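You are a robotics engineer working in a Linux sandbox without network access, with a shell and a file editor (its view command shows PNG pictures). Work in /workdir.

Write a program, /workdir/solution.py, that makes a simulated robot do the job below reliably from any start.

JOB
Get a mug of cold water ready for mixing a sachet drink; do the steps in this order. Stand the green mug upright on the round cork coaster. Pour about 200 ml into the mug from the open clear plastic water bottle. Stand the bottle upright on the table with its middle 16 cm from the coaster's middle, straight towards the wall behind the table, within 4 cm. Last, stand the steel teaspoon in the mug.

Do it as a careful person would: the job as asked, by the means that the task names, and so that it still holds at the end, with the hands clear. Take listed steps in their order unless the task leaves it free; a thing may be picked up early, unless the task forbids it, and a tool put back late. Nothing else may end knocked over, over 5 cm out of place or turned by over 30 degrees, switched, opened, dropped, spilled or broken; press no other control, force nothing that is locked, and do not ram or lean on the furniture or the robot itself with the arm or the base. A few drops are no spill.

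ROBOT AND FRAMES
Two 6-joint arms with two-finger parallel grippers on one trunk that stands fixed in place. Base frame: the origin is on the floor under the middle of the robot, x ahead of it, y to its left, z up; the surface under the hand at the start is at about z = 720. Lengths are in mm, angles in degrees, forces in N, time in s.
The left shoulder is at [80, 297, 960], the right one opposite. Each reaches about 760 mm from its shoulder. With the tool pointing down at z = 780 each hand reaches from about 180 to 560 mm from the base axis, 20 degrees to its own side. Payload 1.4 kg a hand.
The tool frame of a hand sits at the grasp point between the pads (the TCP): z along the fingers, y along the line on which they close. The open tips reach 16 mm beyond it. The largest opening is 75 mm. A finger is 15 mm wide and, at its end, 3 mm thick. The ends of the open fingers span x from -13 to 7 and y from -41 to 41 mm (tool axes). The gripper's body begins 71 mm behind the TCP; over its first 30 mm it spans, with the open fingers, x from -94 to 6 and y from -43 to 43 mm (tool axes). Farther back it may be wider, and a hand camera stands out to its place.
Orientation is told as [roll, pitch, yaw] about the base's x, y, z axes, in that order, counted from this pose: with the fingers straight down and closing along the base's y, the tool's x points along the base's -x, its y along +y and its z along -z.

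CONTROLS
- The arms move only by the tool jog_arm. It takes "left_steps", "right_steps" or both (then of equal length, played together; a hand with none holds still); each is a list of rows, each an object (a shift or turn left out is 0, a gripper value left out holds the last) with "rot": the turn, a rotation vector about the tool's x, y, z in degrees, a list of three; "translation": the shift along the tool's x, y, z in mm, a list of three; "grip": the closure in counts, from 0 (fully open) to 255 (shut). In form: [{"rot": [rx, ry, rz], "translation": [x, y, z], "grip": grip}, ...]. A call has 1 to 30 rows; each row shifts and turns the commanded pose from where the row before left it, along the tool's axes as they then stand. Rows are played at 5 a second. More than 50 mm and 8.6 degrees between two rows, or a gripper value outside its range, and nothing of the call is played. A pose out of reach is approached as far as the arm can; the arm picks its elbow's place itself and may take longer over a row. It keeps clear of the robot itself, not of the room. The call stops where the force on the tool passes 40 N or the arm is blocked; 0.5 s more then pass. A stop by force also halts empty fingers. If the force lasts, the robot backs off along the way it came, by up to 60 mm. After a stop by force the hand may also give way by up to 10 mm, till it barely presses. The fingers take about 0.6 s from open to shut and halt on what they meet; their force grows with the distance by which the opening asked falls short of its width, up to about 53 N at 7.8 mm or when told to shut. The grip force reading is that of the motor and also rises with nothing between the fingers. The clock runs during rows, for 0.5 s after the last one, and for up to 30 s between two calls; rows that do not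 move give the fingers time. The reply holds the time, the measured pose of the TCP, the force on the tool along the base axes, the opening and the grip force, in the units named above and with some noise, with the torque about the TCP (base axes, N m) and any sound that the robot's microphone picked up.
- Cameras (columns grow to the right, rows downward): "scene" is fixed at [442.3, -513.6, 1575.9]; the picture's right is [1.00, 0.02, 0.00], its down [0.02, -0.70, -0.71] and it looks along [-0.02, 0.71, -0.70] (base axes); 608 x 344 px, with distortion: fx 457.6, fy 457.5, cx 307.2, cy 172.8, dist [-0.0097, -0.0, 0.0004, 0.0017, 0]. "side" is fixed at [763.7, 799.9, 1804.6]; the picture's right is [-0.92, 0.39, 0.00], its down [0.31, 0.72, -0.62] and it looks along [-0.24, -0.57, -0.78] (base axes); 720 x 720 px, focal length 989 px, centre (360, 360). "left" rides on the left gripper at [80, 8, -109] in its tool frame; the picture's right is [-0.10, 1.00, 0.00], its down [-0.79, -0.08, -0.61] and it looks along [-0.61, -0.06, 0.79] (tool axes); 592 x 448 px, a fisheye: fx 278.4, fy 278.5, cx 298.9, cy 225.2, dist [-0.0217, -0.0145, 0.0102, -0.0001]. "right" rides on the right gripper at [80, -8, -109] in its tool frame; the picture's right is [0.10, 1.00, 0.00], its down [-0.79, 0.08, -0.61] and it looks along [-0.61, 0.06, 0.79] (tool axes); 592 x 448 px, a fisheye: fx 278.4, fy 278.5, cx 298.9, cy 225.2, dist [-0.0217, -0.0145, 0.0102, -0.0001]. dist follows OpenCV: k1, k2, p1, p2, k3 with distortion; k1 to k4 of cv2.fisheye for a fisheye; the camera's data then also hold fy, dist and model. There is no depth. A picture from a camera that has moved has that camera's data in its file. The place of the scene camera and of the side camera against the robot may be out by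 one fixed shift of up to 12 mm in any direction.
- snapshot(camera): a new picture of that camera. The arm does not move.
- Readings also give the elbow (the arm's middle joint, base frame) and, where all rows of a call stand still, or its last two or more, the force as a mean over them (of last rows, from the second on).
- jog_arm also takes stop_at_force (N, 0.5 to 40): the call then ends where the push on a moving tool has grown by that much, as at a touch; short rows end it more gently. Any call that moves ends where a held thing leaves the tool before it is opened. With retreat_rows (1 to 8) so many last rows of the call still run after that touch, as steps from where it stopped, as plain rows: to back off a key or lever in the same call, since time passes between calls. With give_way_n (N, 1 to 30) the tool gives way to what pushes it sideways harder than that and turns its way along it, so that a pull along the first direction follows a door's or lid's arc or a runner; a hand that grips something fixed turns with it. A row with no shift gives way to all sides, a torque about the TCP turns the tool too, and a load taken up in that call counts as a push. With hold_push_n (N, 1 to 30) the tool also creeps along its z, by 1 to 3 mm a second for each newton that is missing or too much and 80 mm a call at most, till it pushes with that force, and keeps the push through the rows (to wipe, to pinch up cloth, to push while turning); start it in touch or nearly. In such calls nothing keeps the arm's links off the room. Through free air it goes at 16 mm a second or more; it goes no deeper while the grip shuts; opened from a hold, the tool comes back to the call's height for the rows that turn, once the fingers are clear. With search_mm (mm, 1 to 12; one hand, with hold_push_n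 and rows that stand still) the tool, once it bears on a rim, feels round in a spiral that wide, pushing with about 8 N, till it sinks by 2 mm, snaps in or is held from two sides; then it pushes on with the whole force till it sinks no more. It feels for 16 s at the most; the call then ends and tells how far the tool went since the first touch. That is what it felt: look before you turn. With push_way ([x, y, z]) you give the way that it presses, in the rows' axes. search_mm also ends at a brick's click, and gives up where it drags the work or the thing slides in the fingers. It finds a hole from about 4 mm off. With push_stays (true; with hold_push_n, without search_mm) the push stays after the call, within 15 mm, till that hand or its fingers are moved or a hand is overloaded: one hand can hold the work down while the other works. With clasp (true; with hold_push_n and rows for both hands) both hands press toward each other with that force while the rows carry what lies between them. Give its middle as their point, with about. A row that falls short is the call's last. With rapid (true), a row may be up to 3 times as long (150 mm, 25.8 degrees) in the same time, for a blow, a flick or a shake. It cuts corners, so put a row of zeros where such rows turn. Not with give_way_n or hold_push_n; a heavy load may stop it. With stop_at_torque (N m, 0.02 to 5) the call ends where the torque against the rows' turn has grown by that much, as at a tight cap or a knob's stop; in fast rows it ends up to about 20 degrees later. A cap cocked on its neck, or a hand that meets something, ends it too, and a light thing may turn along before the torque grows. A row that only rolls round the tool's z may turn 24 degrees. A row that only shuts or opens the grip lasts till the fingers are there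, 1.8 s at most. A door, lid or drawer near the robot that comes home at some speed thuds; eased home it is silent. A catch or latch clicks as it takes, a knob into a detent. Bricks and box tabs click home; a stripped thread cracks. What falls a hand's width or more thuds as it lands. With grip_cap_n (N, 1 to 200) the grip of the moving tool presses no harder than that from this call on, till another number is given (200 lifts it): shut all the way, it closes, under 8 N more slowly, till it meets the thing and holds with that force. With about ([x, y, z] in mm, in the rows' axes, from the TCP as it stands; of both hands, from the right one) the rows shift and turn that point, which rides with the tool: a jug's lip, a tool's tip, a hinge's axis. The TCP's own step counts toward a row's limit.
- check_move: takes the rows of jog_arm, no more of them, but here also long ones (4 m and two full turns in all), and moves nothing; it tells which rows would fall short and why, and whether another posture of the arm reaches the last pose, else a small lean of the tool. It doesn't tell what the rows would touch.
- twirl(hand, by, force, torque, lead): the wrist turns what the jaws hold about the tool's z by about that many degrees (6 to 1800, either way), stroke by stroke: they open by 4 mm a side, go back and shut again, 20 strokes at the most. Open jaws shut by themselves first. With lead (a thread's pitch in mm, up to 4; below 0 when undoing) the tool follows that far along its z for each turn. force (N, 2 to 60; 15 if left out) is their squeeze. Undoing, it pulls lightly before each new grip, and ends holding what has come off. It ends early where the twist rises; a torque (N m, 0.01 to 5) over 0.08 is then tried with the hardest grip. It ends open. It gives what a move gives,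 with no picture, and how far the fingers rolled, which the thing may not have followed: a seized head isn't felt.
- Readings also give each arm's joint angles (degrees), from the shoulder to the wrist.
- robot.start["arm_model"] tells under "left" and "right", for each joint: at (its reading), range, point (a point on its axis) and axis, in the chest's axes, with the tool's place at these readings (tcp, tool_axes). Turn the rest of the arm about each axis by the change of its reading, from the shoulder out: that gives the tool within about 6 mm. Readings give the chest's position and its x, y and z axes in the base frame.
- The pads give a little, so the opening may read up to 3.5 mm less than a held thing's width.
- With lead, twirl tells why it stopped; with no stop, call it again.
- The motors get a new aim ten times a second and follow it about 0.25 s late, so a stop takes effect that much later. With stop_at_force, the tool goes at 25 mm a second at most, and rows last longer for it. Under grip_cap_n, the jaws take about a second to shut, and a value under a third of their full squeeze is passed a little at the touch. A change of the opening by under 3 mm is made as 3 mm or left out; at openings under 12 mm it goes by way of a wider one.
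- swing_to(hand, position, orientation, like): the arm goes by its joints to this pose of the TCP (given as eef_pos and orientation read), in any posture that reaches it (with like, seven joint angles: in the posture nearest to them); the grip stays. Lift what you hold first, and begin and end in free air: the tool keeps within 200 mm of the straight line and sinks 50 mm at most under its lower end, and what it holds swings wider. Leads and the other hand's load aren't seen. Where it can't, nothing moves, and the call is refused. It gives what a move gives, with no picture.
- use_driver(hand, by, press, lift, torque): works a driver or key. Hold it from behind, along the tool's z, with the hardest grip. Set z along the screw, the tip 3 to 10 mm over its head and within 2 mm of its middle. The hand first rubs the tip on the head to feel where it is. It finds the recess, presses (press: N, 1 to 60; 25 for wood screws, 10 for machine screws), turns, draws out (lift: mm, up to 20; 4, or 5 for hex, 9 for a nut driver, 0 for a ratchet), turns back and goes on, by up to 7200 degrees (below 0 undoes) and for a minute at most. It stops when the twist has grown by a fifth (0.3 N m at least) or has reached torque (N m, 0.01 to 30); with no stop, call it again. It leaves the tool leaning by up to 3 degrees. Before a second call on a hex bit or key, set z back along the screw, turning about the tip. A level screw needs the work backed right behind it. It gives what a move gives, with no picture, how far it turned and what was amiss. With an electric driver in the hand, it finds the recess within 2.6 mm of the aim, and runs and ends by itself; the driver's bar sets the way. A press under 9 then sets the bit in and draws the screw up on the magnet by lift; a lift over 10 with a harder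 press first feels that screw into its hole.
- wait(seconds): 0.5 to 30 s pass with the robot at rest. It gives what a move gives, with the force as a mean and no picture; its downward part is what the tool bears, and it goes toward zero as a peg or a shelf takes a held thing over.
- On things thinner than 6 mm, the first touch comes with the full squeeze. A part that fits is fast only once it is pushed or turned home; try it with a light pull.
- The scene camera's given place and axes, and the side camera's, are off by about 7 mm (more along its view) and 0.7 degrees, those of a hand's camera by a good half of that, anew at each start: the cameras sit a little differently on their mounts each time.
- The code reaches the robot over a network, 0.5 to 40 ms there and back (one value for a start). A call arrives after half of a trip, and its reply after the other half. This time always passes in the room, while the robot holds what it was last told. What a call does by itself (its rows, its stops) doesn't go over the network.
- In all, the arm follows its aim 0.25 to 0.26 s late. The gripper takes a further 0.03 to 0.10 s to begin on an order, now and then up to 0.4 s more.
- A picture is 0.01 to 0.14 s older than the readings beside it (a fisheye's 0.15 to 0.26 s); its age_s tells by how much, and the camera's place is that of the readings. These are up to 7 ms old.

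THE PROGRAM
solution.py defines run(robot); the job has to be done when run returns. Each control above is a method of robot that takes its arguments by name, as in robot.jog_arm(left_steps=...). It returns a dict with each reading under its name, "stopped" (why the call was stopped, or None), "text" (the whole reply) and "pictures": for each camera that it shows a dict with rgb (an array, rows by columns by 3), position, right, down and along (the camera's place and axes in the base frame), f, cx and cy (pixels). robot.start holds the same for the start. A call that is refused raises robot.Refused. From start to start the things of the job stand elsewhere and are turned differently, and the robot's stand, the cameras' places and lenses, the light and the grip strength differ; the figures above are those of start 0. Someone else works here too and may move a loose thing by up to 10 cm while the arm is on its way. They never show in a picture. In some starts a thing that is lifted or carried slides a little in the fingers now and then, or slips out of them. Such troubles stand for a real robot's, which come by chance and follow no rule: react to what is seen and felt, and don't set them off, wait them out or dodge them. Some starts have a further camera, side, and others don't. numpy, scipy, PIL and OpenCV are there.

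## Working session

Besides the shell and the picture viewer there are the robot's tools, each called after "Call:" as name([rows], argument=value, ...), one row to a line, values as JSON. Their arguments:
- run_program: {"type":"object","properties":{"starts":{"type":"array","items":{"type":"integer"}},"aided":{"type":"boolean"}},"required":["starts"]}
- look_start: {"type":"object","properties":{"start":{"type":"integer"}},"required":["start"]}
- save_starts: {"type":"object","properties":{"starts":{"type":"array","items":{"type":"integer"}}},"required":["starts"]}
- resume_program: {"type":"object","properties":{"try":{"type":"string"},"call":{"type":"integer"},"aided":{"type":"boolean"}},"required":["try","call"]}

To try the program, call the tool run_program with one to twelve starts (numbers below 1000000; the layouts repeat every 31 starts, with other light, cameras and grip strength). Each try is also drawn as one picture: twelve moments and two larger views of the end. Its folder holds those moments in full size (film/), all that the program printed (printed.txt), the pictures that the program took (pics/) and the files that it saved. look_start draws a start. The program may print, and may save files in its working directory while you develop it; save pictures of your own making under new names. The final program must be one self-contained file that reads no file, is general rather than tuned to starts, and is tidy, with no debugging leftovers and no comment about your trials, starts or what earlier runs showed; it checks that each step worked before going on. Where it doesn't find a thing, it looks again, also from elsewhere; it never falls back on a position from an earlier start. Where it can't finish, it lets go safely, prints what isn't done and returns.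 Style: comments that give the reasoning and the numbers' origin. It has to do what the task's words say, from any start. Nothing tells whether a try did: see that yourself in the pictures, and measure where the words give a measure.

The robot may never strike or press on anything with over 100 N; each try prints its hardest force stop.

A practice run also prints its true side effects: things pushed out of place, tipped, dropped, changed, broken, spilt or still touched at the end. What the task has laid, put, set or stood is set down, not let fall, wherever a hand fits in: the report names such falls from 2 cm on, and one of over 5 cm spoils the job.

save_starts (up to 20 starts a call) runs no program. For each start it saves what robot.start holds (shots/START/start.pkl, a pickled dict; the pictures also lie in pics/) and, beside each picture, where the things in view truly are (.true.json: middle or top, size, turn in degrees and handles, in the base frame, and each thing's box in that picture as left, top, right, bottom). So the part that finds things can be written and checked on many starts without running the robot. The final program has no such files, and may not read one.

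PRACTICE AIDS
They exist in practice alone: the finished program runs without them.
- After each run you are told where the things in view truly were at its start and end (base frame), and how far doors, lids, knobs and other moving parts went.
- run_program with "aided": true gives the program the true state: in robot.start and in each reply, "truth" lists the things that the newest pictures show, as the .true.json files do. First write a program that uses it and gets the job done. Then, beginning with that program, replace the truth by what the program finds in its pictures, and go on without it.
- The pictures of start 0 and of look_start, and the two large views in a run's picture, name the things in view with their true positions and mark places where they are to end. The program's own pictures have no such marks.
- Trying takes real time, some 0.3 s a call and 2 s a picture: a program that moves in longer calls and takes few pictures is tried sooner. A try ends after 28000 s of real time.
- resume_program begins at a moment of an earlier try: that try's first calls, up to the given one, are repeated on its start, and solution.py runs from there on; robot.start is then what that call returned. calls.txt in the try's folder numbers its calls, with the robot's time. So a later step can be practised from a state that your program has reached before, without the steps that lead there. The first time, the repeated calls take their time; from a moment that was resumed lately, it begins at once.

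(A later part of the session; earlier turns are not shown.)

View /workdir/dev/ends.png

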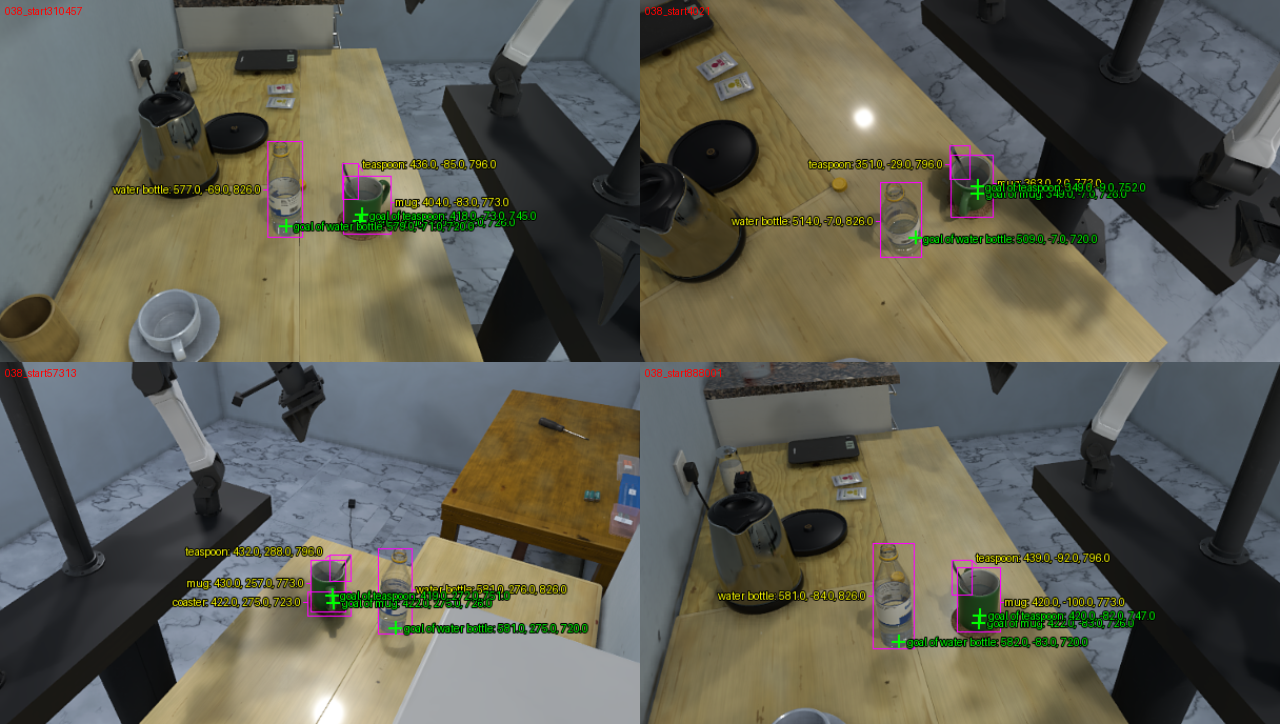

